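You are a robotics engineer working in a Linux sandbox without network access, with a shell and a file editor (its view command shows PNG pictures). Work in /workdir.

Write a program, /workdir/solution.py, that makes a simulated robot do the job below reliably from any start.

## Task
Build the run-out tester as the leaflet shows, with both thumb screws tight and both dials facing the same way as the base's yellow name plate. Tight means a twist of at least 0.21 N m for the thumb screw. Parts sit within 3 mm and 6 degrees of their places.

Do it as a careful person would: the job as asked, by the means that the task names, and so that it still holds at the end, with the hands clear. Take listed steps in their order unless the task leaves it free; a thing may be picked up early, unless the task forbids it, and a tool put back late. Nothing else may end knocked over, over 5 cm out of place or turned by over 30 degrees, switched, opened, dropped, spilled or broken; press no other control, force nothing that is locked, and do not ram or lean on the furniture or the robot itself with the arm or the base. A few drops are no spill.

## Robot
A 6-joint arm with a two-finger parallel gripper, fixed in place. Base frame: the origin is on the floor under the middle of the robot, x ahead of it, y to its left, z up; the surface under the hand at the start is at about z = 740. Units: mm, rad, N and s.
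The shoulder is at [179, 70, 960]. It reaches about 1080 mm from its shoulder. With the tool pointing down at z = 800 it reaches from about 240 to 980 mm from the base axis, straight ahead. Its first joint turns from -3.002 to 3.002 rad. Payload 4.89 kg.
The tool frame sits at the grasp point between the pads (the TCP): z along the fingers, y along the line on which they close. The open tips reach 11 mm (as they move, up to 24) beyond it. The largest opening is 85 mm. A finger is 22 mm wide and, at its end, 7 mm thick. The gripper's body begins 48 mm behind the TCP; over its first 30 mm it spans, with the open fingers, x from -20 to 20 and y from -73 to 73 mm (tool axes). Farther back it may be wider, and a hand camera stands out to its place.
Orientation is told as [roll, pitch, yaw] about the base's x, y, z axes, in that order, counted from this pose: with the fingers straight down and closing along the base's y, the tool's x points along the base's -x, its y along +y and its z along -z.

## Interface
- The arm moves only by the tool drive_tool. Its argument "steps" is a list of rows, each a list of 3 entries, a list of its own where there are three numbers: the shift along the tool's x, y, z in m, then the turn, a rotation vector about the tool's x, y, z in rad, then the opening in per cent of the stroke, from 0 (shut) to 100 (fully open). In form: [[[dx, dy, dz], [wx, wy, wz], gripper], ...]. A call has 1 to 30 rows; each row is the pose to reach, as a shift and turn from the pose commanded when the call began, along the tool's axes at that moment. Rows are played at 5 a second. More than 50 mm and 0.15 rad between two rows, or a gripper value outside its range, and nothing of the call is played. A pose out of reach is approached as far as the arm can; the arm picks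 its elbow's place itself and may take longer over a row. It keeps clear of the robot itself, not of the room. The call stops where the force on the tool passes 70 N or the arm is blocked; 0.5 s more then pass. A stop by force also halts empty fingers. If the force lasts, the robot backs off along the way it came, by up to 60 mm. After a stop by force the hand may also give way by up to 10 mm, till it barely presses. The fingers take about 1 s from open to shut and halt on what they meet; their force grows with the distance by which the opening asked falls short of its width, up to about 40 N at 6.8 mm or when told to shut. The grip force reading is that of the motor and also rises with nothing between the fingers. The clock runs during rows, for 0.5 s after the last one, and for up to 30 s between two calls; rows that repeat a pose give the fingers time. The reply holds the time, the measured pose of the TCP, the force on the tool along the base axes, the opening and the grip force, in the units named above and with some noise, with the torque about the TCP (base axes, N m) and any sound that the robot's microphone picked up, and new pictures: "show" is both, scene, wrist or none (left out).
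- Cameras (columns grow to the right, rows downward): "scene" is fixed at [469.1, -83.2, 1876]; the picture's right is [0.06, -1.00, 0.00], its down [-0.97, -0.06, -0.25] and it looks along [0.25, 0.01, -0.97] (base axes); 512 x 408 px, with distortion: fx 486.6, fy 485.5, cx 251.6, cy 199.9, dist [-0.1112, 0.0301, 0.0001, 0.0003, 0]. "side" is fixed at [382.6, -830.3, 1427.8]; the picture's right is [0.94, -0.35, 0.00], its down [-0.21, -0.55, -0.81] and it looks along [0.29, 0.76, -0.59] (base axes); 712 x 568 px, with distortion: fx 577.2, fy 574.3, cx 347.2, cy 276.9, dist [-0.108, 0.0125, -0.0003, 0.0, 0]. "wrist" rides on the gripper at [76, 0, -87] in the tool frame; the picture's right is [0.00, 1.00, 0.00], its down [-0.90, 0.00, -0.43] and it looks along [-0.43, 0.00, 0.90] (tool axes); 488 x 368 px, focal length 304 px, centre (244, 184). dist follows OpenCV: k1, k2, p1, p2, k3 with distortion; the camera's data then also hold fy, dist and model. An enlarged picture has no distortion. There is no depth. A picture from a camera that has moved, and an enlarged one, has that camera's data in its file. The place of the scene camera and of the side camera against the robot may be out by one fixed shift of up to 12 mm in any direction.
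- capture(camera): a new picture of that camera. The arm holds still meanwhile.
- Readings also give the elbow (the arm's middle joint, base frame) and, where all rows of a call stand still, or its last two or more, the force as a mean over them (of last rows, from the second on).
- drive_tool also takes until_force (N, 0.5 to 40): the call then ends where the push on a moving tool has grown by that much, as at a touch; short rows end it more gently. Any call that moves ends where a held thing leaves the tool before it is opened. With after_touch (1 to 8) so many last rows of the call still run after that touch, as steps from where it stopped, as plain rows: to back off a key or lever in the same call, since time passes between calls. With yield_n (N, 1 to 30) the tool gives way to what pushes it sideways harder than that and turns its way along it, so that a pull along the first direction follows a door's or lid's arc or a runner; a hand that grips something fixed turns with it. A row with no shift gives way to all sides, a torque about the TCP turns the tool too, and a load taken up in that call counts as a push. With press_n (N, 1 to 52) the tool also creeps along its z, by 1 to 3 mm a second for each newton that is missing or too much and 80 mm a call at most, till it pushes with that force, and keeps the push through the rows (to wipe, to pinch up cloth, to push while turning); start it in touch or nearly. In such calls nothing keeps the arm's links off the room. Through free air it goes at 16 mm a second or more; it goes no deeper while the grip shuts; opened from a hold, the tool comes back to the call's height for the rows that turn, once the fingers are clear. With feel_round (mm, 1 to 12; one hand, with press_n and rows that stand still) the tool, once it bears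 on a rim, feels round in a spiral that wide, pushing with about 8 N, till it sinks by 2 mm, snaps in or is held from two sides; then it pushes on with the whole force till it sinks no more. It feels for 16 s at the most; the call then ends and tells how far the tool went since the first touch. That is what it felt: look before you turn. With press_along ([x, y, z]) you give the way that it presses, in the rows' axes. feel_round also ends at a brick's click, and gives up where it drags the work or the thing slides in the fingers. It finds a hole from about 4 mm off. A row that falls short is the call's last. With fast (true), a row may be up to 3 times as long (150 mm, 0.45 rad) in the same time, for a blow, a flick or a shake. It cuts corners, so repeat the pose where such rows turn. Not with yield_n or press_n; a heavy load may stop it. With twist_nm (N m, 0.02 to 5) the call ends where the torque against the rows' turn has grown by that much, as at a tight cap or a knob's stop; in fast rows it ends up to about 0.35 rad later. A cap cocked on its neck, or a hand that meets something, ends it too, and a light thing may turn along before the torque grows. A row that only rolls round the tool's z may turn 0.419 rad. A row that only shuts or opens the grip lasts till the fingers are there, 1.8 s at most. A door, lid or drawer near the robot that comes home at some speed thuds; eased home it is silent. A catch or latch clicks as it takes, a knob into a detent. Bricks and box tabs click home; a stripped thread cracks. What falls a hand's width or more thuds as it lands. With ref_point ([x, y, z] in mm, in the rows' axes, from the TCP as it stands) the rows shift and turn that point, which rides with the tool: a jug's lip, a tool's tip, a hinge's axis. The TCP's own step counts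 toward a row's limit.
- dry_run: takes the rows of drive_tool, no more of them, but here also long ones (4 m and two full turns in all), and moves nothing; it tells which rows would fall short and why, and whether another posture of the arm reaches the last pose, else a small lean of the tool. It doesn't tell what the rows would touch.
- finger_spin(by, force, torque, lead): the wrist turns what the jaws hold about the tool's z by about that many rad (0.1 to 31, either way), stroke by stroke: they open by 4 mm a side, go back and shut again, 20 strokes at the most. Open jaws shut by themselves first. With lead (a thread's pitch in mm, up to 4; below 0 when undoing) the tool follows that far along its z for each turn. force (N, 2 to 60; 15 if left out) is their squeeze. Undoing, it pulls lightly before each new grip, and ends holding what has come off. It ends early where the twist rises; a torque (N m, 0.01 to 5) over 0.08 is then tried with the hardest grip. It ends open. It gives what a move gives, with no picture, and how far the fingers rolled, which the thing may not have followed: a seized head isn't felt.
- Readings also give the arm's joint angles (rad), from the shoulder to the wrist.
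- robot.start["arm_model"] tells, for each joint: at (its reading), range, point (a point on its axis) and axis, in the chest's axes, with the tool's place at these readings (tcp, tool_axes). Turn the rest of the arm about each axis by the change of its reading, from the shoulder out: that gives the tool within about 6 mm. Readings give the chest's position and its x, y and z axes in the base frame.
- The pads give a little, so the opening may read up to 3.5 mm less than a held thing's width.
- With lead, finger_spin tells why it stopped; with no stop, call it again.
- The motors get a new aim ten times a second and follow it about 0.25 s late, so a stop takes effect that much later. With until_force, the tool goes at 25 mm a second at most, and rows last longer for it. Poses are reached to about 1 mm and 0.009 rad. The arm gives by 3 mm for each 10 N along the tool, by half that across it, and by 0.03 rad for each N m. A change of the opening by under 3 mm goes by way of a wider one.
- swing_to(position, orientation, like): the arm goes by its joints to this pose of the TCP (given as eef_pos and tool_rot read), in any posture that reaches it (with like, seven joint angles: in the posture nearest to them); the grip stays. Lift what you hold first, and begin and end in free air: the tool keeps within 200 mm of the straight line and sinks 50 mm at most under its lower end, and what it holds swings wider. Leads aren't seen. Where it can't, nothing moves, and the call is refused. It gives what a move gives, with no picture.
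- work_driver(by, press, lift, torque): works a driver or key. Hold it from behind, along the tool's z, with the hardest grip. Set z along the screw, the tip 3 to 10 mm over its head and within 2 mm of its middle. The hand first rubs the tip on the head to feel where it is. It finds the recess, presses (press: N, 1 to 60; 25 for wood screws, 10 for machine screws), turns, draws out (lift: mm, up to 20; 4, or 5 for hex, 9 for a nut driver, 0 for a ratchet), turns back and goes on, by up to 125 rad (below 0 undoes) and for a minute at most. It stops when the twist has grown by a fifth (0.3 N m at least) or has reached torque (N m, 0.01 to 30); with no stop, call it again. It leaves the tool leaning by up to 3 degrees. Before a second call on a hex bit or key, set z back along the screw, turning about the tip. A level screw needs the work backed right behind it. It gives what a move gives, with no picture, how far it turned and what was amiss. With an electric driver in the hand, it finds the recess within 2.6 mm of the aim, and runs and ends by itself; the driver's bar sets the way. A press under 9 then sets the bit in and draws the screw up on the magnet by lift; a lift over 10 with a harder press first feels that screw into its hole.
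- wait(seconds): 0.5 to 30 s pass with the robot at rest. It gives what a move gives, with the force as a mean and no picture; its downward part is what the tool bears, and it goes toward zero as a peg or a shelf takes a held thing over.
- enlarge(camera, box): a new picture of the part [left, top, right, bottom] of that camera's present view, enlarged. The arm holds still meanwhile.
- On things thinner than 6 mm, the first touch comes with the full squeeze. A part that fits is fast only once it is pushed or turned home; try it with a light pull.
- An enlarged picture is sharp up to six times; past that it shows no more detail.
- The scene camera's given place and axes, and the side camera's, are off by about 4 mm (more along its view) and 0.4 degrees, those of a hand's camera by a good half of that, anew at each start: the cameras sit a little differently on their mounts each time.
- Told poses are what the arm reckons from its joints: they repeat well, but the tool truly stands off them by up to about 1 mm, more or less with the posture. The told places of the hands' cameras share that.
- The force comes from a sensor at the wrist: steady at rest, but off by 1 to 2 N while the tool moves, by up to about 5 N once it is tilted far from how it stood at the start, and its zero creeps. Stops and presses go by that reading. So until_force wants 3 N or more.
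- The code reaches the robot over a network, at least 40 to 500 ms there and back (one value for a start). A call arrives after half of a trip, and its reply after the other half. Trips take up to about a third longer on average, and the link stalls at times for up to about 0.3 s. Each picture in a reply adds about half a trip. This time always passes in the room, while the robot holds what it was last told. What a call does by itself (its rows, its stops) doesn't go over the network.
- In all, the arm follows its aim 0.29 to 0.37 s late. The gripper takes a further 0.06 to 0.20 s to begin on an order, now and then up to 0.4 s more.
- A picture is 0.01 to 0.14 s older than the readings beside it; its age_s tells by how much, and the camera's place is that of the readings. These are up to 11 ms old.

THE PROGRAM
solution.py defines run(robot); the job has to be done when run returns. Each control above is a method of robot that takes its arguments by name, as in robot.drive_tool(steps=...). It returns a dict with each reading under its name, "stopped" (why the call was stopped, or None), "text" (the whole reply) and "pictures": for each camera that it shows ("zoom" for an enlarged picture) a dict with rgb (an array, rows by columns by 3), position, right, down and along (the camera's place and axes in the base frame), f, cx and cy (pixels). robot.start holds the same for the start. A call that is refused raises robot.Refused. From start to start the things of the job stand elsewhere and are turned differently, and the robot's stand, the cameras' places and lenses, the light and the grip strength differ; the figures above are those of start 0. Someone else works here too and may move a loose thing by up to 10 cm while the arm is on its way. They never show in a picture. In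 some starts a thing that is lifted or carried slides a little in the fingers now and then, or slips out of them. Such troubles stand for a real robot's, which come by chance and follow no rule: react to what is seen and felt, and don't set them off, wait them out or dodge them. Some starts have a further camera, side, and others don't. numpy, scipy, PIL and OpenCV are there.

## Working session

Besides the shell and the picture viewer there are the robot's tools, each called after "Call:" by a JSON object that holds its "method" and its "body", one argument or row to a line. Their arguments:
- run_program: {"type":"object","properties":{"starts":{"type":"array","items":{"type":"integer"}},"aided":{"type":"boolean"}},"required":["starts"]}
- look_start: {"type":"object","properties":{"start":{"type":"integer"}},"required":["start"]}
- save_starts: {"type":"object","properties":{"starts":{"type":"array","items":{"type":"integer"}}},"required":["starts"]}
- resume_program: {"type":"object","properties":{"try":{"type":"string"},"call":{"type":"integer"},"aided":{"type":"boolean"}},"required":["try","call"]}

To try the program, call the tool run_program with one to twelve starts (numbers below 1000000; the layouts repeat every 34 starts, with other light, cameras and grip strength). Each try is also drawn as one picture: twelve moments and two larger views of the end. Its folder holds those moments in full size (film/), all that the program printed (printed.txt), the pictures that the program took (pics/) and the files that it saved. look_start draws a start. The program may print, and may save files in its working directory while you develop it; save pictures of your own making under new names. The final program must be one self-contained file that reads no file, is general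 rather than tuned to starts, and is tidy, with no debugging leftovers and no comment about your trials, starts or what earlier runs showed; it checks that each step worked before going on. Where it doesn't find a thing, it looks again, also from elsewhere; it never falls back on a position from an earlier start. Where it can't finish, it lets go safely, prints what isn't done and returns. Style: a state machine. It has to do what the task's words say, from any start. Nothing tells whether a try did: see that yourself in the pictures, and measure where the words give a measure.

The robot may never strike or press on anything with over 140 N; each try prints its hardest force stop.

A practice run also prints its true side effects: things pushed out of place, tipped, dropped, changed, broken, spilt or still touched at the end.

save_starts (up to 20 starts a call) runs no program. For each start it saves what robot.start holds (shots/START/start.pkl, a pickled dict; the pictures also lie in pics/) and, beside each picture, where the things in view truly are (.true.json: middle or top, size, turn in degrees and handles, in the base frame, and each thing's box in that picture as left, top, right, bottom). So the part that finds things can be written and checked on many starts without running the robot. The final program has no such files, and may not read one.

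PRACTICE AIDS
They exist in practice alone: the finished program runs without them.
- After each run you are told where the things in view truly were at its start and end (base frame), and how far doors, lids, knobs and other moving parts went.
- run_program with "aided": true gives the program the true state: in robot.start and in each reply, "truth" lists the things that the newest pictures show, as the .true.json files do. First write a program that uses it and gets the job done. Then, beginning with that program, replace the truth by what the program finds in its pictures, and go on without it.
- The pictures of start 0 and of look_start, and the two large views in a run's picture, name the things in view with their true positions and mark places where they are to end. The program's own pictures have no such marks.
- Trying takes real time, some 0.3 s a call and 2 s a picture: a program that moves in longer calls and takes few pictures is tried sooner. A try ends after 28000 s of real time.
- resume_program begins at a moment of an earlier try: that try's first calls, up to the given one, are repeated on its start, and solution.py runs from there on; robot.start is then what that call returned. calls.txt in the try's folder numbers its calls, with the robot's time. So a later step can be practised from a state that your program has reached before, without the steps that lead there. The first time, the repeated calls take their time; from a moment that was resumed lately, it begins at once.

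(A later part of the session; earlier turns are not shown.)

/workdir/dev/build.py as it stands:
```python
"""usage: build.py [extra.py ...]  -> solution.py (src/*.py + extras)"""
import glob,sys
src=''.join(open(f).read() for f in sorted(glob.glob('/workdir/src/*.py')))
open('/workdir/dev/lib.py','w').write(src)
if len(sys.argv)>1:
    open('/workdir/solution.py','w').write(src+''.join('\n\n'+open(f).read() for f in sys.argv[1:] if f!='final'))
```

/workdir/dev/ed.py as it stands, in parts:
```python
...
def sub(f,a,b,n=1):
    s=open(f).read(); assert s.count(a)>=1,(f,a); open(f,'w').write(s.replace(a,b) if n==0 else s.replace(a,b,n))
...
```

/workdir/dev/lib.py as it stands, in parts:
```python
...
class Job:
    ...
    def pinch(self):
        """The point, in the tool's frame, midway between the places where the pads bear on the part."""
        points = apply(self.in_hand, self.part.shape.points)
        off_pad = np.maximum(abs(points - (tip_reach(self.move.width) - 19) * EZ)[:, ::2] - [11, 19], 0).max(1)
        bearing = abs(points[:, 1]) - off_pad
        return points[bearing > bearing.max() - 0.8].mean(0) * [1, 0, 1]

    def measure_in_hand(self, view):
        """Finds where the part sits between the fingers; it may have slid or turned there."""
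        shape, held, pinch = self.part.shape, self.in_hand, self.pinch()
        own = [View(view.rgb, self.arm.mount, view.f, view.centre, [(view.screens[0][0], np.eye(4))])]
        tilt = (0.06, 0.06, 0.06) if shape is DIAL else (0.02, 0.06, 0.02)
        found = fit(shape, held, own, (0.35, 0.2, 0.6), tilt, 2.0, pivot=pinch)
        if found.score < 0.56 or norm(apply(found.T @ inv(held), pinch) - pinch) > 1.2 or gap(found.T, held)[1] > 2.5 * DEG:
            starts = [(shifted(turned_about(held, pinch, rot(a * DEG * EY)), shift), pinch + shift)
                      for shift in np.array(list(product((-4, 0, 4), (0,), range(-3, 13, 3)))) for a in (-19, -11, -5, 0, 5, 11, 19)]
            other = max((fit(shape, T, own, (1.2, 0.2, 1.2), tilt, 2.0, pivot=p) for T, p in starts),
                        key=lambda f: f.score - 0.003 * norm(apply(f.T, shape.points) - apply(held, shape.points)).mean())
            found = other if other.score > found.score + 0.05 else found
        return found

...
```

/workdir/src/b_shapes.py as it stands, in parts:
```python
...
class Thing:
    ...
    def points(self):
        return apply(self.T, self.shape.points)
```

```bash
cd /workdir; cat dev/ed.py; cat dev/t18.py | head -60
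```

```text
A,B,C,D,E_,F,G,H=['/workdir/'+f for f in('src/a_head.py','src/b_shapes.py','src/c_vision.py','src/d_survey.py','src/e_arm.py','src/f_plan.py','src/g_job.py','dev/hooks.py')]
def sub(f,a,b,n=1):
    s=open(f).read(); assert s.count(a)>=1,(f,a); open(f,'w').write(s.replace(a,b) if n==0 else s.replace(a,b,n))
def span(f,a,b,new):
    """replace from the start of a up to (not including) b; b=None: to the end"""
    s=open(f).read(); i=s.index(a); j=len(s) if b is None else s.index(b,i+1); open(f,'w').write(s[:i]+new+s[j:])
from show import *
import types
for s,tag,name in ((10,'p122','dial'),(10,'p130','dial'),(10,'p116','dial'),(9,'p124','dial'),(6,'p135','dial'),(6,'p058','pillar'),(2,'p031','vee block'),(2,'p051','bridge'),(10,'p061','pillar'),(1,'p075','collar'),(6,'p063','pillar'),(18,'p072','bridge'),(6,'p123','bush'),(6,'p096','thumb screw'),(10,'p087','thumb screw')):
    run=f'015_start{s}'; v=view(run,tag); held=v.d['in_hand']@pose([0,0,1.75*(name=='thumb screw')])
    j=Job.__new__(Job); j.part=Thing(SH[name],None); j.in_hand=held; j.arm=types.SimpleNamespace(mount=inv(v.d['tool'])@v.T); j.move=types.SimpleNamespace(width=round(v.d['width']+.3))
    t=time.time(); f=j.measure_in_hand(v); p=j.pinch()
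    print(s,tag,name,'%.1fs %.2f'%(time.time()-t,f.score),'pinch',p,'moved',apply(f.T@inv(held),p)-p,'rot',rotvec(f.T[:3,:3]@held[:3,:3].T)/DEG)
```

```bash
cd /workdir; cat src/f_plan.py
```

```text
# ---------------------------------------------------------------- choosing grasps and ways

STANDOFF = 55.0
MOST_TILT = 60 * DEG
LINK_RADIUS = 62.0
USUAL_MARGIN, LEAST_MARGIN = 2.2, 1.2


def on_axis(low, high):
    return spaced((0, 0, low), (0, 0, high), 1.0)


def on_face(a, b):
    return np.array(list(product(*(spaced(p, q, 2.5) for p, q in zip(a, b)))))


# Where a part can be gripped: the points between the pads, the line of closing, the width, and spots with their costs.
GRIPS = {
    DOWEL: [(on_axis(1.5, 30.5), EY, 12, {(0, 0, 26): 0, (0, 0, 29.5): 0.1})],
    BAR: [(on_axis(1, 175), EY, 12, {(0, 0, 88 + z): abs(z) / 25 for z in (0, -18, 18, -36, 36, -65, 65)})],
    STOP: [(on_axis(14, 57), EY, 16, {(0, 0, 49): 0, (0, 0, 35): 0.3})],
    PILLAR: [(on_axis(1.5, 64.5), EY, 26, {(0, 0, 54): 0, (0, 0, 38): 0.3})],
    COLLAR: [(on_axis(3.7, 12.3), EY, 26, {(0, 0, 9): 0})],
    BUSH: [(on_axis(11, 19.3), EY, 20, {(0, 0, 16): 0})],
    PIN: [(on_axis(34.5, 54), EY, 20, {(0, 0, 46): 0})],
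    SCREW: [(on_axis(99.7, 111.3), EY, 29.6, {(0, 0, 105.5): 0}), (on_axis(20, 92), EY, 8, {(0, 0, 76): 1.5})],
    VEE: [(on_face((0, -12, 2), (0, 12, 24)), EX, 24, {(0, 0, 20): 0}),
          (on_face((-11, 0, 2), (11, 0, 33)), EY, 62, {(0, 0, 24): 0.5})],
    BRIDGE: [(on_face((-90, 0, 0.5), (90, 0, 11.5)), EY, 29.6, {(x, 0, 7): abs(x) / 15 for x in (0, -20, 20, -45, 45)})],
    DIAL: [(spaced((0, -8, DIAL_CENTRE), (0, 6, DIAL_CENTRE), 1.0), rot(a * DEG * EY) @ EX, 50, {(0, -3, DIAL_CENTRE): abs(a) / 100})
           for a in (0, -20, 20, -40, 40, -60, 60)],
}
for part in (DOWEL, STOP, PILLAR, COLLAR, BUSH, PIN):
    GRIPS[part].append((on_face(part.middle - [4, 4, 0], part.middle + [4, 4, 0]), EZ, part.high[2], {tuple(part.middle): 2}))


@lru_cache(None)
def grasps_of(shape):
    """The grasps of a part: the tool's poses in the part's frame, their widths and their costs."""
    spots = np.array(list(product((0, -3, 3, -6, 6, -8, 8), np.arange(2.5, 8, 0.5) if shape is DOWEL else (2.5, 4, 5.5, 7))))
    spots = np.vstack([spots, list(product((0, -3, 3, -6, 6), (9, 12)))])
    poses, widths, costs = [], [], []
    for contact, closing, width, anchors in GRIPS[shape]:
        ideal = min(16, norm(np.ptp(contact, axis=0)))
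        angles, start = ([0], EX) if closing is EZ else (np.arange(0, 360, 7.5), unit(closing * closing[2] - EZ))
        for (anchor, extra), sign, angle in product(anchors.items(), (1,) if shape.round else (1, -1), angles):
            y = sign * closing
            z = rot(angle * DEG * y) @ start
            R = np.c_[np.cross(y, z), y, z]
            local = (contact[norm(contact - anchor) < 30] - anchor) @ R
            for x, depth in spots:
                inside = np.minimum(11 - abs(local[:, 0] + x), depth - local[:, 2])
                length = norm(np.ptp(local[inside > 0.5], axis=0)) if inside.max() > 2.6 else 0
                if length >= min(4.5, 0.75 * ideal):
                    poses.append(pose(anchor - R @ [x, 0, tip_reach(width) - depth], R))
                    widths.append(width)
                    costs.append(extra + 3 * max(0, 1 - inside.max() / 8) + 3 * max(0, 1 - length / ideal)
                                 + 0.03 * abs(x) + 0.01 * abs(depth - 9))
    return np.array(poses), np.array(widths), np.array(costs)


def blindness(grasps):
    """The cost of each grasp for hiding the part's foot behind the fingers or putting it out of the hand camera's view."""
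    foot = -np.einsum("gji,gj->gi", grasps[:, :3, :3], grasps[:, :3, 3])
    angle = np.arctan2(76 - foot[:, 0], foot[:, 2] + 87) / DEG
    return np.clip((angle - 33) / 8, 0, 1) * np.clip(norm(foot) - 25, 0, None) / 12 + 0.2 * np.clip(3 - angle, 0, None)


def twins(shape, T):
    """The poses in which a part looks as it does in this one."""
    if shape.round:
        level = unit(np.cross(EZ, T[:3, 2])) if abs(T[2, 2]) < 0.9 else T[:3, 1]
        T = T @ turn(np.arctan2(-level @ T[:3, 0], level @ T[:3, 1]) * EZ)
    poses = [T @ turn(a * DEG * EZ) for a in range(0, 360, 10 if shape.round else 180 if shape in (VEE, BRIDGE) else 360)]
    if shape in (DOWEL, BAR):
        poses += [P @ pose(2 * shape.middle, UPTURNED) for P in poses]
    return np.array(poses)


def same_place(shape, A, B):
    return cKDTree(apply(A, shape.points)).query(apply(B, shape.points))[0].max() < 4


def box_distances(points, boxes):
    """For each point, the distance to the nearest box."""
    outside = np.maximum(np.maximum(boxes[:, None, 0] - points, points - boxes[:, None, 1]), 0)
    return np.sqrt(np.einsum("ijk,ijk->ij", outside, outside).min(0))


def hand_distances(points, T, width):
    local = (points - T[:3, 3]) @ T[:3, :3]
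    local[:, 1] = abs(local[:, 1])
    return box_distances(local, hand_boxes(width))


def hand_lowest(T, width, boxes=slice(None)):
    """The height of the hand's lowest corner, for one pose or many."""
    b = hand_boxes(width)[boxes]
    up = T[..., 2, :3] * np.where((T[..., 2, 1:2] > 0) & (EY > 0), -1, 1)
    return T[..., 2, 3] + (up @ b.mean(1).T - abs(up) @ (b[:, 1] - b[:, 0]).T / 2).min(-1)


class Room:
    """The things on the table as points from which the fingers keep a margin."""

    def __init__(self, linkage, things, margin=USUAL_MARGIN):
        self.linkage, self.things, self.margin = linkage, things, margin
        self.points = np.vstack([np.zeros((1, 3))] + [t.points for t in things])
        self.owners = np.concatenate([[0]] + [np.full(len(t.shape.points), i + 1) for i, t in enumerate(things)])
        self.coarse = np.unique(np.floor(self.points / 7), axis=0, return_index=True)[1]
        self.tree = cKDTree(self.points[self.coarse])

    def admits(self, poses, opening, part):
        """A quick test of many tool poses at a part: whether the fingers' edges keep out of the things beside it."""
        edges = np.array([(x, side * y, high[2]) for (low, high), side in product(hand_boxes(opening)[:3], (-1, 1))
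                          for x, y in product((low[0], 0, high[0]), (low[1], high[1]))])
        free, tree = np.ones(len(poses), bool), cKDTree(part.points)
        for thing in self.things:
            if norm(thing.middle - part.middle) < thing.shape.radius + part.shape.radius + 30 and \
                    np.isfinite(tree.query(thing.points[::3], distance_upper_bound=30)[0]).any():
                local = inv(thing.T) @ poses[free]
                points = edges @ local[:, :3, :3].transpose(0, 2, 1) + local[:, None, :3, 3]
                free[free] = ~thing.shape.inside(points, 0.7 * self.margin).any(1)
        return free

    def link_clearance(self, links):
        """How far the arm's links are from all things. The forearm needs extra room over the table."""
        return min(self.tree.query(links)[0].min(), links[:12, 2].min() - TABLE_Z - 45, links[:, 2].min() - TABLE_Z) - LINK_RADIUS

    def clearance(self, q, width, held=None):
        """How far arm, hand and held thing (shape, pose in the tool) are from all things, and how high the lowest of them is."""
        T, links = self.linkage.chain(q)
        near = self.tree.data[self.tree.query_ball_point(T[:3, 3], 230)]
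        clear, low = hand_distances(near, T, width).min(initial=100), hand_lowest(T, width)
        if held:
            points = apply(T @ held[1], held[0].points[::7])
            clear, low = min(clear, self.tree.query(points)[0].min()), min(low, points[:, 2].min())
        return min(clear, self.link_clearance(links), low - TABLE_Z), low - TABLE_Z

    def raised(self, q, height):
        angle = height / max(norm((self.linkage.chain(q)[0][:3, 3] - self.linkage.shoulder)[:2]), 400)
        return np.clip(q - angle * np.array([0, 1, 0, 1, 0, 0]), JOINT_LOW, JOINT_HIGH)

    def rows(self, knots):
        """Postures along a way through these, a row apart, with a gentle start and end."""
        fine = np.vstack([knots[:1]] + [spaced(a, b, 0.01)[1:] for a, b in zip(knots, knots[1:])] + [knots[-1:]])
        T = self.linkage.chain(fine)[0]
        turns = np.linalg.norm(np.diff(T[:, :3, :3], axis=0), axis=(1, 2)) / np.sqrt(2)
        way = np.r_[0, np.cumsum(np.maximum(norm(np.diff(T[:, :3, 3], axis=0)) / ROW_SHIFT, turns / ROW_TURN) + 1e-9)]
        speeds = np.minimum(1, 0.35 * np.minimum(*(np.arange(1, int(way[-1]) + 4)[::k] for k in (1, -1))))
        at = np.cumsum(speeds) / speeds.sum() * way[-1]
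        return np.stack([np.interp(at, way, joint) for joint in fine.T], 1)

    def route(self, start, end, width, held=None):
        """Tool poses of a way between two postures that rises clear of everything, or None."""
        if not np.isfinite(end).all():
            return None
        ends = [(self.linkage.chain(q)[0][:3, 3], *self.clearance(q, width, held)) for q in (start, end)]
        best, best_poses = -np.inf, None
        for lifts in sorted(product((0, 70, 150, 260), repeat=2), key=sum):
            postures = self.rows([start, self.raised(start, lifts[0]), self.raised(end, lifts[1]), end])
            poses, slack = self.linkage.chain(postures)[0], 0
            for q, T in zip(postures, poses):
                clear, low = self.clearance(q, width, held)
                wanted = np.min([(30, 100)] + [(c - 3 + 0.25 * d, h - 6 + 0.4 * d)
                                               for p, c, h in ends for d in [norm((T[:3, 3] - p)[:2])]], 0)
                slack = min(slack, clear - wanted[0], (low - wanted[1]) / 3)
                if clear < min(6, ends[0][1] - 1, ends[1][1] - 1) or slack < best:
                    slack = -np.inf
                    break
            if slack > best:
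                best, best_poses = slack, poses
            if best >= 0:
                break
        return best_poses

    def viewpoint(self, target, distance, slant, mount, q, width, avoid):
        """A tool pose from which the camera sees a point at about that slant, and not along the directions to avoid."""
        sights = [-EZ] + [np.sin(s) * heading(a) - np.cos(s) * EZ
                          for s, a in product(np.arange(10, 51, 10) * DEG, np.arange(0, 360, 20) * DEG)]
        options = []
        for sight in sights:
            eye = target - distance * sight
            along = np.clip((self.tree.data - target) @ -sight, 25, distance)
            hidden = np.clip(1 - norm(self.tree.data - target + along[:, None] * sight).min() / 22, 0, 1)
            cost = 3 * abs(angle_between(sight, -EZ) - slant) + 5 * hidden
            cost += sum(6 * max(0, 35 * DEG - angle_between(sight, other)) for other in avoid)
            poses = np.array([pose(eye, align(EZ, sight) @ rot(a * DEG * EZ)) @ inv(mount) for a in range(0, 360, 20)])
            options += [(cost + 0.2 * norm(p - q) + max(0, 0.9 + T[2, 2]), T, p) for T, p in zip(poses, self.linkage.joints(poses))
                        if np.isfinite(p[0]) and -T[2, 2] > np.cos(MOST_TILT)]
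        return next((T for _, T, p in sorted(options, key=lambda o: o[0]) if self.clearance(p, width)[0] > 30), None)


@dataclass
class Stance:
    """The tool's pose and opening where it takes or leaves a part."""
    cost: float
    T: np.ndarray
    opening: float


class Site:
    """A part in a pose, and how well the hand can get at it there with each grasp.

    plays are the openings beyond the part's width, with their costs. The fingers must stay
    over the floor, and the hand must be able to rise by so much. misses are tool poses to keep
    away from, and aimed tells that the camera has to see the part's foot.
    """

    def __init__(self, room, shape, T, plays, floor=TABLE_Z, rise=STANDOFF, misses=(), aimed=False):
        self.room, self.shape, self.T, self.plays = room, shape, T, plays
        self.grasps, self.widths, _ = grasps_of(shape)
        self.twins, self.stances, self.trials = twins(shape, T), {}, 0
        up = np.einsum("sj,gj->gs", self.twins[:, 2, :3], -self.grasps[:, :3, 2])
        g, s = np.nonzero(up > np.cos(MOST_TILT))
        poses = self.twins[s] @ self.grasps[g]
        over = np.zeros(len(g))
        for width in np.unique(self.widths):
            mine = self.widths[g] == width
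            over[mine] = np.min([hand_lowest(poses[mine], w, slice(2)) - floor for w in (width, width + max(plays))]
                                + [hand_lowest(poses[mine], width, slice(2, None)) - TABLE_Z - 6], 0)
            over[mine] *= room.admits(poses[mine], width + min(plays), Thing(shape, T))
        g, s, poses, over = (a[over > 1.0] for a in (g, s, poses, over))
        q, above = room.linkage.joints(poses), room.linkage.joints(poses + pose(rise * EZ) - np.eye(4))
        cost = (1.5 * (np.arccos(np.minimum(up[g, s], 1)) / MOST_TILT) ** 2 + 0.6 * np.clip(3 - over, 0, None)
                + 3 * np.clip(0.5 - np.minimum(q[:, 2], above[:, 2]), 0, None) + 0.04 * q[:, 5] ** 2 + 3 * abs(poses[:, 2, 1]))
        for miss in misses:
            cost += 3 * ((norm((poses - miss)[:, :3, 3]) < 12) & (abs(poses[:, :3, 1] @ miss[:3, 1]) > 0.93))
        cost += blindness(self.grasps)[g] if aimed else 0
        self.bounds = np.full(up.shape, np.inf)
        self.bounds[g, s] = np.nan_to_num(cost, nan=np.inf)
        self.least = self.bounds.min(1)
        far = norm(room.points - apply(T, shape.middle)) - shape.radius
        keep = far < 45
        keep[room.coarse] |= far[room.coarse] < 170
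        self.points, self.owners = room.points[keep], room.owners[keep]
        self.starts = np.unique(self.owners, return_index=True)[1]
        self.allowance = np.clip((far[keep] - 30) / 10, 0, 4) + 3 * np.array([0] + [t.shape is LEAFLET for t in room.things])[self.owners]
        self.own = apply(T, shape.points)

    def crowding(self, T, opening):
        """The cost of the hand's nearness to other things on its way down to a pose."""
        self.trials += 1
        nearest = np.full(len(self.starts), np.inf)
        for rise in (0, 14, 34):
            above = shifted(T, rise * EZ)
            if len(self.starts):
                nearest = np.minimum(nearest, np.minimum.reduceat(hand_distances(self.points, above, opening) - self.allowance, self.starts))
            if nearest.min(initial=9) < self.room.margin or hand_distances(self.own, above, opening).min() < 1.5:
                return np.inf
        if self.room.link_clearance(self.room.linkage.chain(self.room.linkage.joints(T))[1]) < 6:
            return np.inf
        return 2 * (np.clip((8 - nearest) / 5.5, 0, None) ** 2).sum()

    def stance(self, g):
        """The best way to stand at the part with grasp number g."""
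        if g not in self.stances:
            best = Stance(np.inf, None, 0)
            if hand_distances(self.shape.points, self.grasps[g], self.widths[g] + 1.2).min() > 0.2:
                for s, (play, extra) in product(np.argsort(self.bounds[g]), self.plays.items()):
                    if self.bounds[g, s] + extra < best.cost - 0.1:
                        T, opening = self.twins[s] @ self.grasps[g], min(self.widths[g] + play, STROKE)
                        best = min(best, Stance(self.bounds[g, s] + extra + self.crowding(T, opening), T, opening), key=lambda o: o.cost)
            self.stances[g] = best
        return self.stances[g]


TAKING, LEAVING = {16: 0, 10: 0.5, 6: 1.5}, {10: 0, 6: 0.4}


@dataclass
class Move:
    """One grasp that takes a part from one site to another."""
    cost: float
    grasp: int
    width: float
    take: Stance
    source: np.ndarray
    target: np.ndarray
    aside: bool = False


def best_move(source, target, patience=4000):
    """The cheapest move between two sites that a bounded search finds, or None."""
    own = grasps_of(source.shape)[2]
    bounds, best = own + source.least + target.least, None
    limit = source.trials + target.trials + patience
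    order = np.argsort(bounds + np.random.default_rng(0).exponential(0.25, len(bounds)) * (bounds > bounds.min() + 0.3))
    for g in order[np.isfinite(bounds[order])]:
        if source.trials + target.trials > limit:
            break
        if bounds[g] < (best.cost - 0.1 if best else np.inf) and np.isfinite(source.stance(g).cost):
            cost = own[g] + source.stance(g).cost + target.stance(g).cost
            if cost < (best.cost if best else np.inf):
                best = Move(cost, g, source.widths[g], source.stance(g), source.T, target.T)
                limit = min(limit, source.trials + target.trials + patience // 4)
    return best


def staging_poses(room, table, shape, R, span=360):
    """For each turn of a part about the vertical, from this rotation on, its pose on the handiest spot with room round it."""
    grid = np.array([(x, y, TABLE_Z) for x, y in product(range(400, 900, 20), range(-560, 500, 20))])
    far = abs(norm((grid - room.linkage.shoulder)[:, :2]) - 560)
    rim = np.vstack([spaced(a, b, 10) for a, b in zip(table, np.roll(table, 1, 0))])
    taken = cKDTree(np.vstack([room.tree.data, rim])[:, :2])
    inside = np.array([cv2.pointPolygonTest(table[:, :2].astype(np.float32), p[:2], False) > 0 for p in grid])
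    for angle in range(0, span, 30):
        T = resting(shape, rot(angle * DEG * EZ) @ R, (0, 0), TABLE_Z)
        footprint = np.unique(np.rint(apply(T, shape.points)[:, :2] / 20), axis=0) * 20
        space = taken.query(grid[:, None, :2] + footprint)[0].min(1) * inside
        best = np.argmin(np.clip(120 - space, 0, None) + 0.25 * far + 1000 * (space < 40))
        if space[best] >= 40:
            yield shifted(T, grid[best] * [1, 1, 0])


def staging_move(source, target, table):
    """The cheapest move to a free spot from which the target, if there is one, can be reached. Its cost is that of both.

    Failing that, it is a move to a spot where the part is easier to handle.
    """
    room, shape, options = source.room, source.shape, []
    for kind in range(1 if shape in (SCREW, BAR, BRIDGE, DIAL) else 2):
        for T in staging_poses(room, table, shape, *RESTS[shape][kind][:2]):
            site = Site(room, shape, T, LEAVING)
            move = best_move(source, site, 300)
            if move and move.cost + 2 * kind < min((m.cost for m in options), default=np.inf) - 1.5:
                onward = target and best_move(site, target, 300)
                rest = onward.cost if onward else 15 + 3 * angle_between(T[:3, 2], EZ) if target else 0
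                options.append(replace(move, aside=True, cost=move.cost + rest + 2 * kind + 1))
    return cheapest(options)


def cheapest(moves):
    return min(filter(None, moves), key=lambda m: m.cost, default=None)


def first_touches(points, way, box):
    """How far a box, given in the points' frame, goes along a way before it meets each of them."""
    crossings = (points[..., None, :] - box) / (way + 1e-9)
    enter, leave = crossings.min(-2).max(-1), crossings.max(-2).min(-1)
    return np.where(enter < leave, enter, np.inf)


def pushing_poses(part, way):
    """Tool poses from which the shut fingertips are about to push a part that way, and their costs."""
    side, points = np.cross(EZ, way), part.points[part.shape.normals @ (way @ part.T[:3, :3]) < -0.2]
    centre, floor, tip = part.points.mean(0), part.points[:, 2].min(), tip_reach(0)
    span, points = max(7, abs((points - centre) @ side).max() - 8), points[::len(points) // 500 + 1]
    offsets, heights = np.array(list(product(spaced(-span, span, max(3.5, span / 4)), (2.5, 6, 9)))).T
    box, poses, costs = np.array([(-11, -7.5, tip - 20), (11, 7.5, tip)]), [], []
    for yaw, lean, tilt in product(np.arange(0, 360, 90) * DEG, np.arange(-45, 46, 15) * DEG, np.arange(-30, 31, 15) * DEG):
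        R = rot(lean * side) @ rot(tilt * way) @ rot((azimuth(way) + yaw) * EZ) @ TOOL_DOWN
        at = centre - tip * R[:, 2] + np.outer(offsets, side)
        at[:, 2] = floor + heights - hand_lowest(pose(R=R), 0)
        grazes, hits = (first_touches((points - at[:, None]) @ R, way @ R, box + [[inset], [-inset]]) for inset in (-0.5, 1.5))
        for p, offset, graze, hit, touch in zip(at, offsets, grazes.min(1), hits.min(1), points[grazes.argmin(1)]):
            if hit < graze + 8:
                poses.append(pose(p + (graze - 2) * way, R))
                costs.append(lean ** 2 + 2 * tilt ** 2 + abs(offset) / span + 0.12 * (touch[2] - floor))
    return np.array(poses), np.array(costs)


def best_push(room, part, table, misses):
    """The tool's poses before and after a push that gives a part more room or brings it within reach, or None."""
    points, shoulder, options = part.points[::5], room.linkage.shoulder, []
    fixed = Room(room.linkage, [t for t in room.things if t.built or t.shape not in GRIPS])

    def ease(shift):
        space = np.minimum(fixed.tree.query(points + shift)[0], room.tree.query(points + shift)[0] + 12)
        rim = cv2.pointPolygonTest(table[:, :2].astype(np.float32), (part.middle + shift)[:2], True)
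        return np.minimum(space, 30).mean() - 0.4 * max(0, norm((part.middle + shift - shoulder)[:2]) - 880) - max(0, 50 - rim)

    for way in map(heading, np.arange(0, 360, 15) * DEG):
        free = next((s for s in range(2, 60, 2) if sunk_share(points + s * way, room.things, 0.5) > sunk_share(points, room.things, 0.5)), 60)
        gain, distance = max((ease(s * way) - ease(0) - 0.05 * s, s) for s in range(0, free, 2))
        if gain > 1:
            poses, costs = pushing_poses(part, way)
            ends = poses + pose((distance + 4) * way) - np.eye(4)
            reached = [np.isfinite(room.linkage.joints(P)[:, 0]) for P in (poses, ends, poses + pose(30 * EZ) - np.eye(4))]
            good = np.all(reached, 0) & room.admits(poses, 0, part)
            options += [(cost - 3 * np.log(gain), T, end) for cost, T, end in zip(costs[good], poses[good], ends[good])]
    near = room.points[norm(room.points - part.middle) < part.shape.radius + 200]
    for _, T, end in sorted(options, key=lambda o: o[0])[:1500]:
        descent = [shifted(T, rise * EZ) for rise in (0, 14, 30)]
        if (all(gap(T, miss)[0] > 8 for miss in misses) and all(hand_distances(part.points, P, 0).min() > 1.5 for P in descent)
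                and all(hand_distances(near, P, 0).min(initial=9) > room.margin for P in (*descent, between(T, end, 0.5), end))
                and room.link_clearance(room.linkage.chain(room.linkage.joints(T))[1]) > 6):
            return T, end
    return None
```

```bash
cd /workdir/dev; python3 - <<'E'
from ed import *
sub(G,"bearing = abs(points[:, 1]) - off_pad","bearing = abs(points[:, 1]) - 10 * off_pad")
sub(G,"other.score > found.score + 0.05","other.score > found.score + 0.08")
E
cd /workdir; : > /tmp/cfg.py; python3 dev/build.py dev/hooks.py /tmp/cfg.py; cd dev; python3 t18.py 2>&1 | cut -c1-200
```

```text
10 p122 dial 3.0s 0.63 pinch [ 1.43 -0.   16.19] moved [ 2.73 -0.07 -2.24] rot [ 0.9   4.1  -0.07]
10 p130 dial 0.0s 0.63 pinch [ 1.39 -0.   16.22] moved [ 0.41 -0.05  0.03] rot [ 0.39 -0.62  0.08]
10 p116 dial 3.3s 0.66 pinch [-1.53  0.   15.57] moved [-1.11  0.01 -1.32] rot [ 3.49 -0.56 -2.38]
9 p124 dial 3.3s 0.71 pinch [-1.12  0.   15.18] moved [-0.14  0.04 -0.81] rot [-2.    3.04  1.04]
6 p135 dial 3.5s 0.59 pinch [ 0.23 -0.   11.14] moved [ 0.35 -0.24  1.23] rot [ 0.19 -2.64 -3.7 ]
6 p058 pillar 3.0s 0.58 pinch [ 0.99  0.   11.18] moved [ 0.26 -0.18 13.09] rot [-0.77  0.26  0.01]
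2 p031 vee block 2.2s 0.74 pinch [-0.09  0.   14.28] moved [-0.6  -0.17  4.76] rot [-0.14 -0.35  0.11]
2 p051 bridge 2.1s 0.63 pinch [ 0.1   0.   19.11] moved [ 0.4  -0.12  2.29] rot [-0.27  0.36  0.21]
10 p061 pillar 2.9s 0.63 pinch [ 0.31 -0.   10.79] moved [ 0.38 -0.1   2.17] rot [-0.04  0.11 -0.  ]
1 p075 collar 2.2s 0.47 pinch [-5.81  0.   17.28] moved [ 0.19 -0.15  6.38] rot [ -0.08 -29.6    0.12]
6 p063 pillar 2.7s 0.49 pinch [-1.18  0.   12.43] moved [-0.41 -0.2   0.25] rot [-0.08  0.93  0.05]
18 p072 bridge 2.3s 0.50 pinch [-0.17  0.   18.  ] moved [ 0.22 -0.15  0.9 ] rot [-0.08 -0.82 -0.15]
6 p123 bush 2.0s 0.52 pinch [-3.01 -0.   20.  ] moved [ 0.13 -0.06  0.21] rot [ 0.22  0.05 -0.24]
6 p096 thumb screw 2.6s 0.54 pinch [ 0.13 -0.   16.66] moved [ 1.65 -0.62  0.23] rot [0.33 0.63 1.06]
10 p087 thumb screw 2.5s 0.50 pinch [-3.81  0.   20.25] moved [ 0.56  0.03 -0.52] rot [ 0.05  1.76 -0.09]
```

```bash
cd /workdir/dev; cat show.py | head -40; python3 show.py 015_start1 75p 75w 74p && grep -n -B12 -A14 "photo p075" ../runs/015_start1/log.txt | cut -c1-220
```

```text
"""show.py run tag... : saved views with the last fit drawn on them"""
from util import *
SH={s.name:s for s in [*STOCK,LEAFLET]}
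def view(run,tag):
    d=pickle.load(open(f'/workdir/runs/{run}/views/{tag}.pkl','rb')); rgb=cv2.imread(f'/workdir/runs/{run}/views/{tag}.png')[...,::-1].copy()
    v=View(rgb,d['T'],d['f'],d['centre'])
    if d.get('scene'):
        v.rgb=rgb.astype(np.float32)
        if d['error'] is not None: v.T=d['error']@v.T
    else: v.screens=[(hand_shape(round(d['width']+1.5*(d['opening']<d['width']-3))),d['tool'])]
    v.d=d; v.things=[Thing(SH[n],T,b) for n,T,b,_ in d.get('things',[])]; v.part=next((t for t,x in zip(v.things,d.get('things',[])) if x[3]),None)
    return v
def drawn(run,tag,plain=False):
    v=view(run,tag); im=np.clip(v.rgb,0,255).astype(np.uint8); best={}
    im=(255*(im/255.)**0.75).astype(np.uint8)
    for name,T,score,views,who in pickle.load(open(f'/workdir/runs/{run}/fits.pkl','rb')):
        for t,VT in views:
            if t==tag and (name not in best or score>best[name][0] or who not in('check','leaning')): best[name]=(score,T,VT)
    for name,(score,T,VT) in ({} if plain else best).items():
        w=View(v.rgb,VT,v.f,v.centre,[(s,inv(v.T@inv(VT))@P) for s,P in v.screens] if gap(VT,v.T)[0]>50 else v.screens)
        p=Probe(w,SH[name],T,1)
        for (a,b),k in zip(p.uv,p.support(T)): cv2.circle(im,(int(a*8-4),int(b*8-4)),8,(0,255,0) if k>.4 else (255,0,255),-1,cv2.LINE_AA,3)
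    cv2.putText(im,run[4:]+' '+tag+' '+' '.join('%.2f'%b[0] for b in best.values()),(3,14),0,.5,(255,255,0),1)
    return im
def world(run,tag,step=1):
    v=view(run,tag); im=(255*(np.clip(v.rgb,0,255)/255.)**0.7).astype(np.uint8)
    for t in v.things:
        T=v.d['tool']@v.d['in_hand'] if t is v.part and v.d['in_hand'] is not None else t.T
        p,_=v.outline(t.shape,T)
        for a,b in v.project(p[::step])[0]: cv2.circle(im,(int(a*8-4),int(b*8-4)),6,(255,0,0) if t is v.part else (0,255,0),-1,cv2.LINE_AA,3)
    cv2.putText(im,run[4:]+' '+tag,(3,14),0,.5,(255,255,0),1)
    return im
if __name__=='__main__':
    ims=[]
    for a in sys.argv[1:]:
        if '_start' in a: run=a
        elif a.endswith('w'): ims.append(world(run,'p%03d'%int(a[:-1]),2))
        else: ims.append(drawn(run,'p%03d'%int(a.strip('p')),a.endswith('p')))
    sheet(ims,'/tmp/a.png',1480)
557-== pick 10:bridge collar aside call 263 real 859
558-   #264 drive 16  t678 [850.4, -189.7, 825.2] F [0.6, 0.7, 0.0] w 42.50  
559-   photo p074 #265 f 1512
560-   fit pick collar score 0.37 n 139 moved [-0.32 -1.04 -0.  ] rot [ 0.   -0.   -0.34] at [ 848.89 -192.54  751.31]
561-   #266 drive 1  t679 [850.4, -191.8, 805.7] F [0.3, 0.4, 0.1] w 42.50  
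562-   #267 drive 10 {'until_force': 6} t682 [850.1, -191.5, 770.5] F [0.7, 0.7, 0.4] w 42.50  
563-   #268 drive 1  t683 [850.1, -191.4, 770.6] F [0.6, 0.8, 0.4] w 25.70  
564-   #269 drive 10  t686 [849.9, -191.3, 825.8] F [0.5, 0.6, -0.6] w 25.70  
565-== carry 10:bridge collar aside call 269 real 871
566-   #270 drive 30  t694 [523.3, 319.1, 816.2] F [0.6, 1.0, -1.2] w 25.70  
567-== aim 10:bridge collar aside call 270 real 877
568-   #271 drive 6 {'until_force': 8} t696 [523.4, 318.9, 787.2] F [0.4, 1.0, -0.6] w 25.70  
569:   photo p075 #272 f 1207
570-   fit measure_in_hand collar score 0.14 n 185 moved [-0.02  0.06  0.08] rot [-0.06  3.16  0.1 ] at [-5.9   0.06 18.42]
571-== put_down 10:bridge collar aside call 272 real 882
572-   #273 drive 6 {'until_force': 6} t701 [537.0, 320.6, 775.4] F [0.0, 1.7, -1.6] w 25.70  
573-   #274 drive 11 {'until_force': 3} t704 [537.0, 320.6, 768.4] F [0.3, 2.2, -0.8] w 25.70 stopped in row 11: TOUCH 
574-   #275 drive 1  t706 [537.0, 320.6, 768.4] F [0.3, 2.1, -1.6] w 36.70  
575-   #276 drive 10  t708 [537.2, 320.8, 823.6] F [0.2, 1.8, -2.5] w 36.70  
576-== choose 10:bridge bridge aside call 276 real 892
577-== look 10:bridge bridge  call 276 real 892
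578-!! setback the dial is in the way
579-== look 10:bridge dial aside call 276 real 892
580-   #277 drive 24  t715 [864.9, -255.2, 872.1] F [1.1, 1.5, -0.6] w 84.60  
581-   photo p076 #278 f 580
582-   fit nb bridge score 0.68 n 138 moved [-0.27 -0.1  -0.  ] rot [0.   0.   0.06] at [915.26 -98.69 746.  ]
583-   fit nb screw rack score 0.55 n 22 moved [-0.25  0.83 -0.  ] rot [-0.    0.   -0.01] at [ 873.27 -408.59  766.  ]
```

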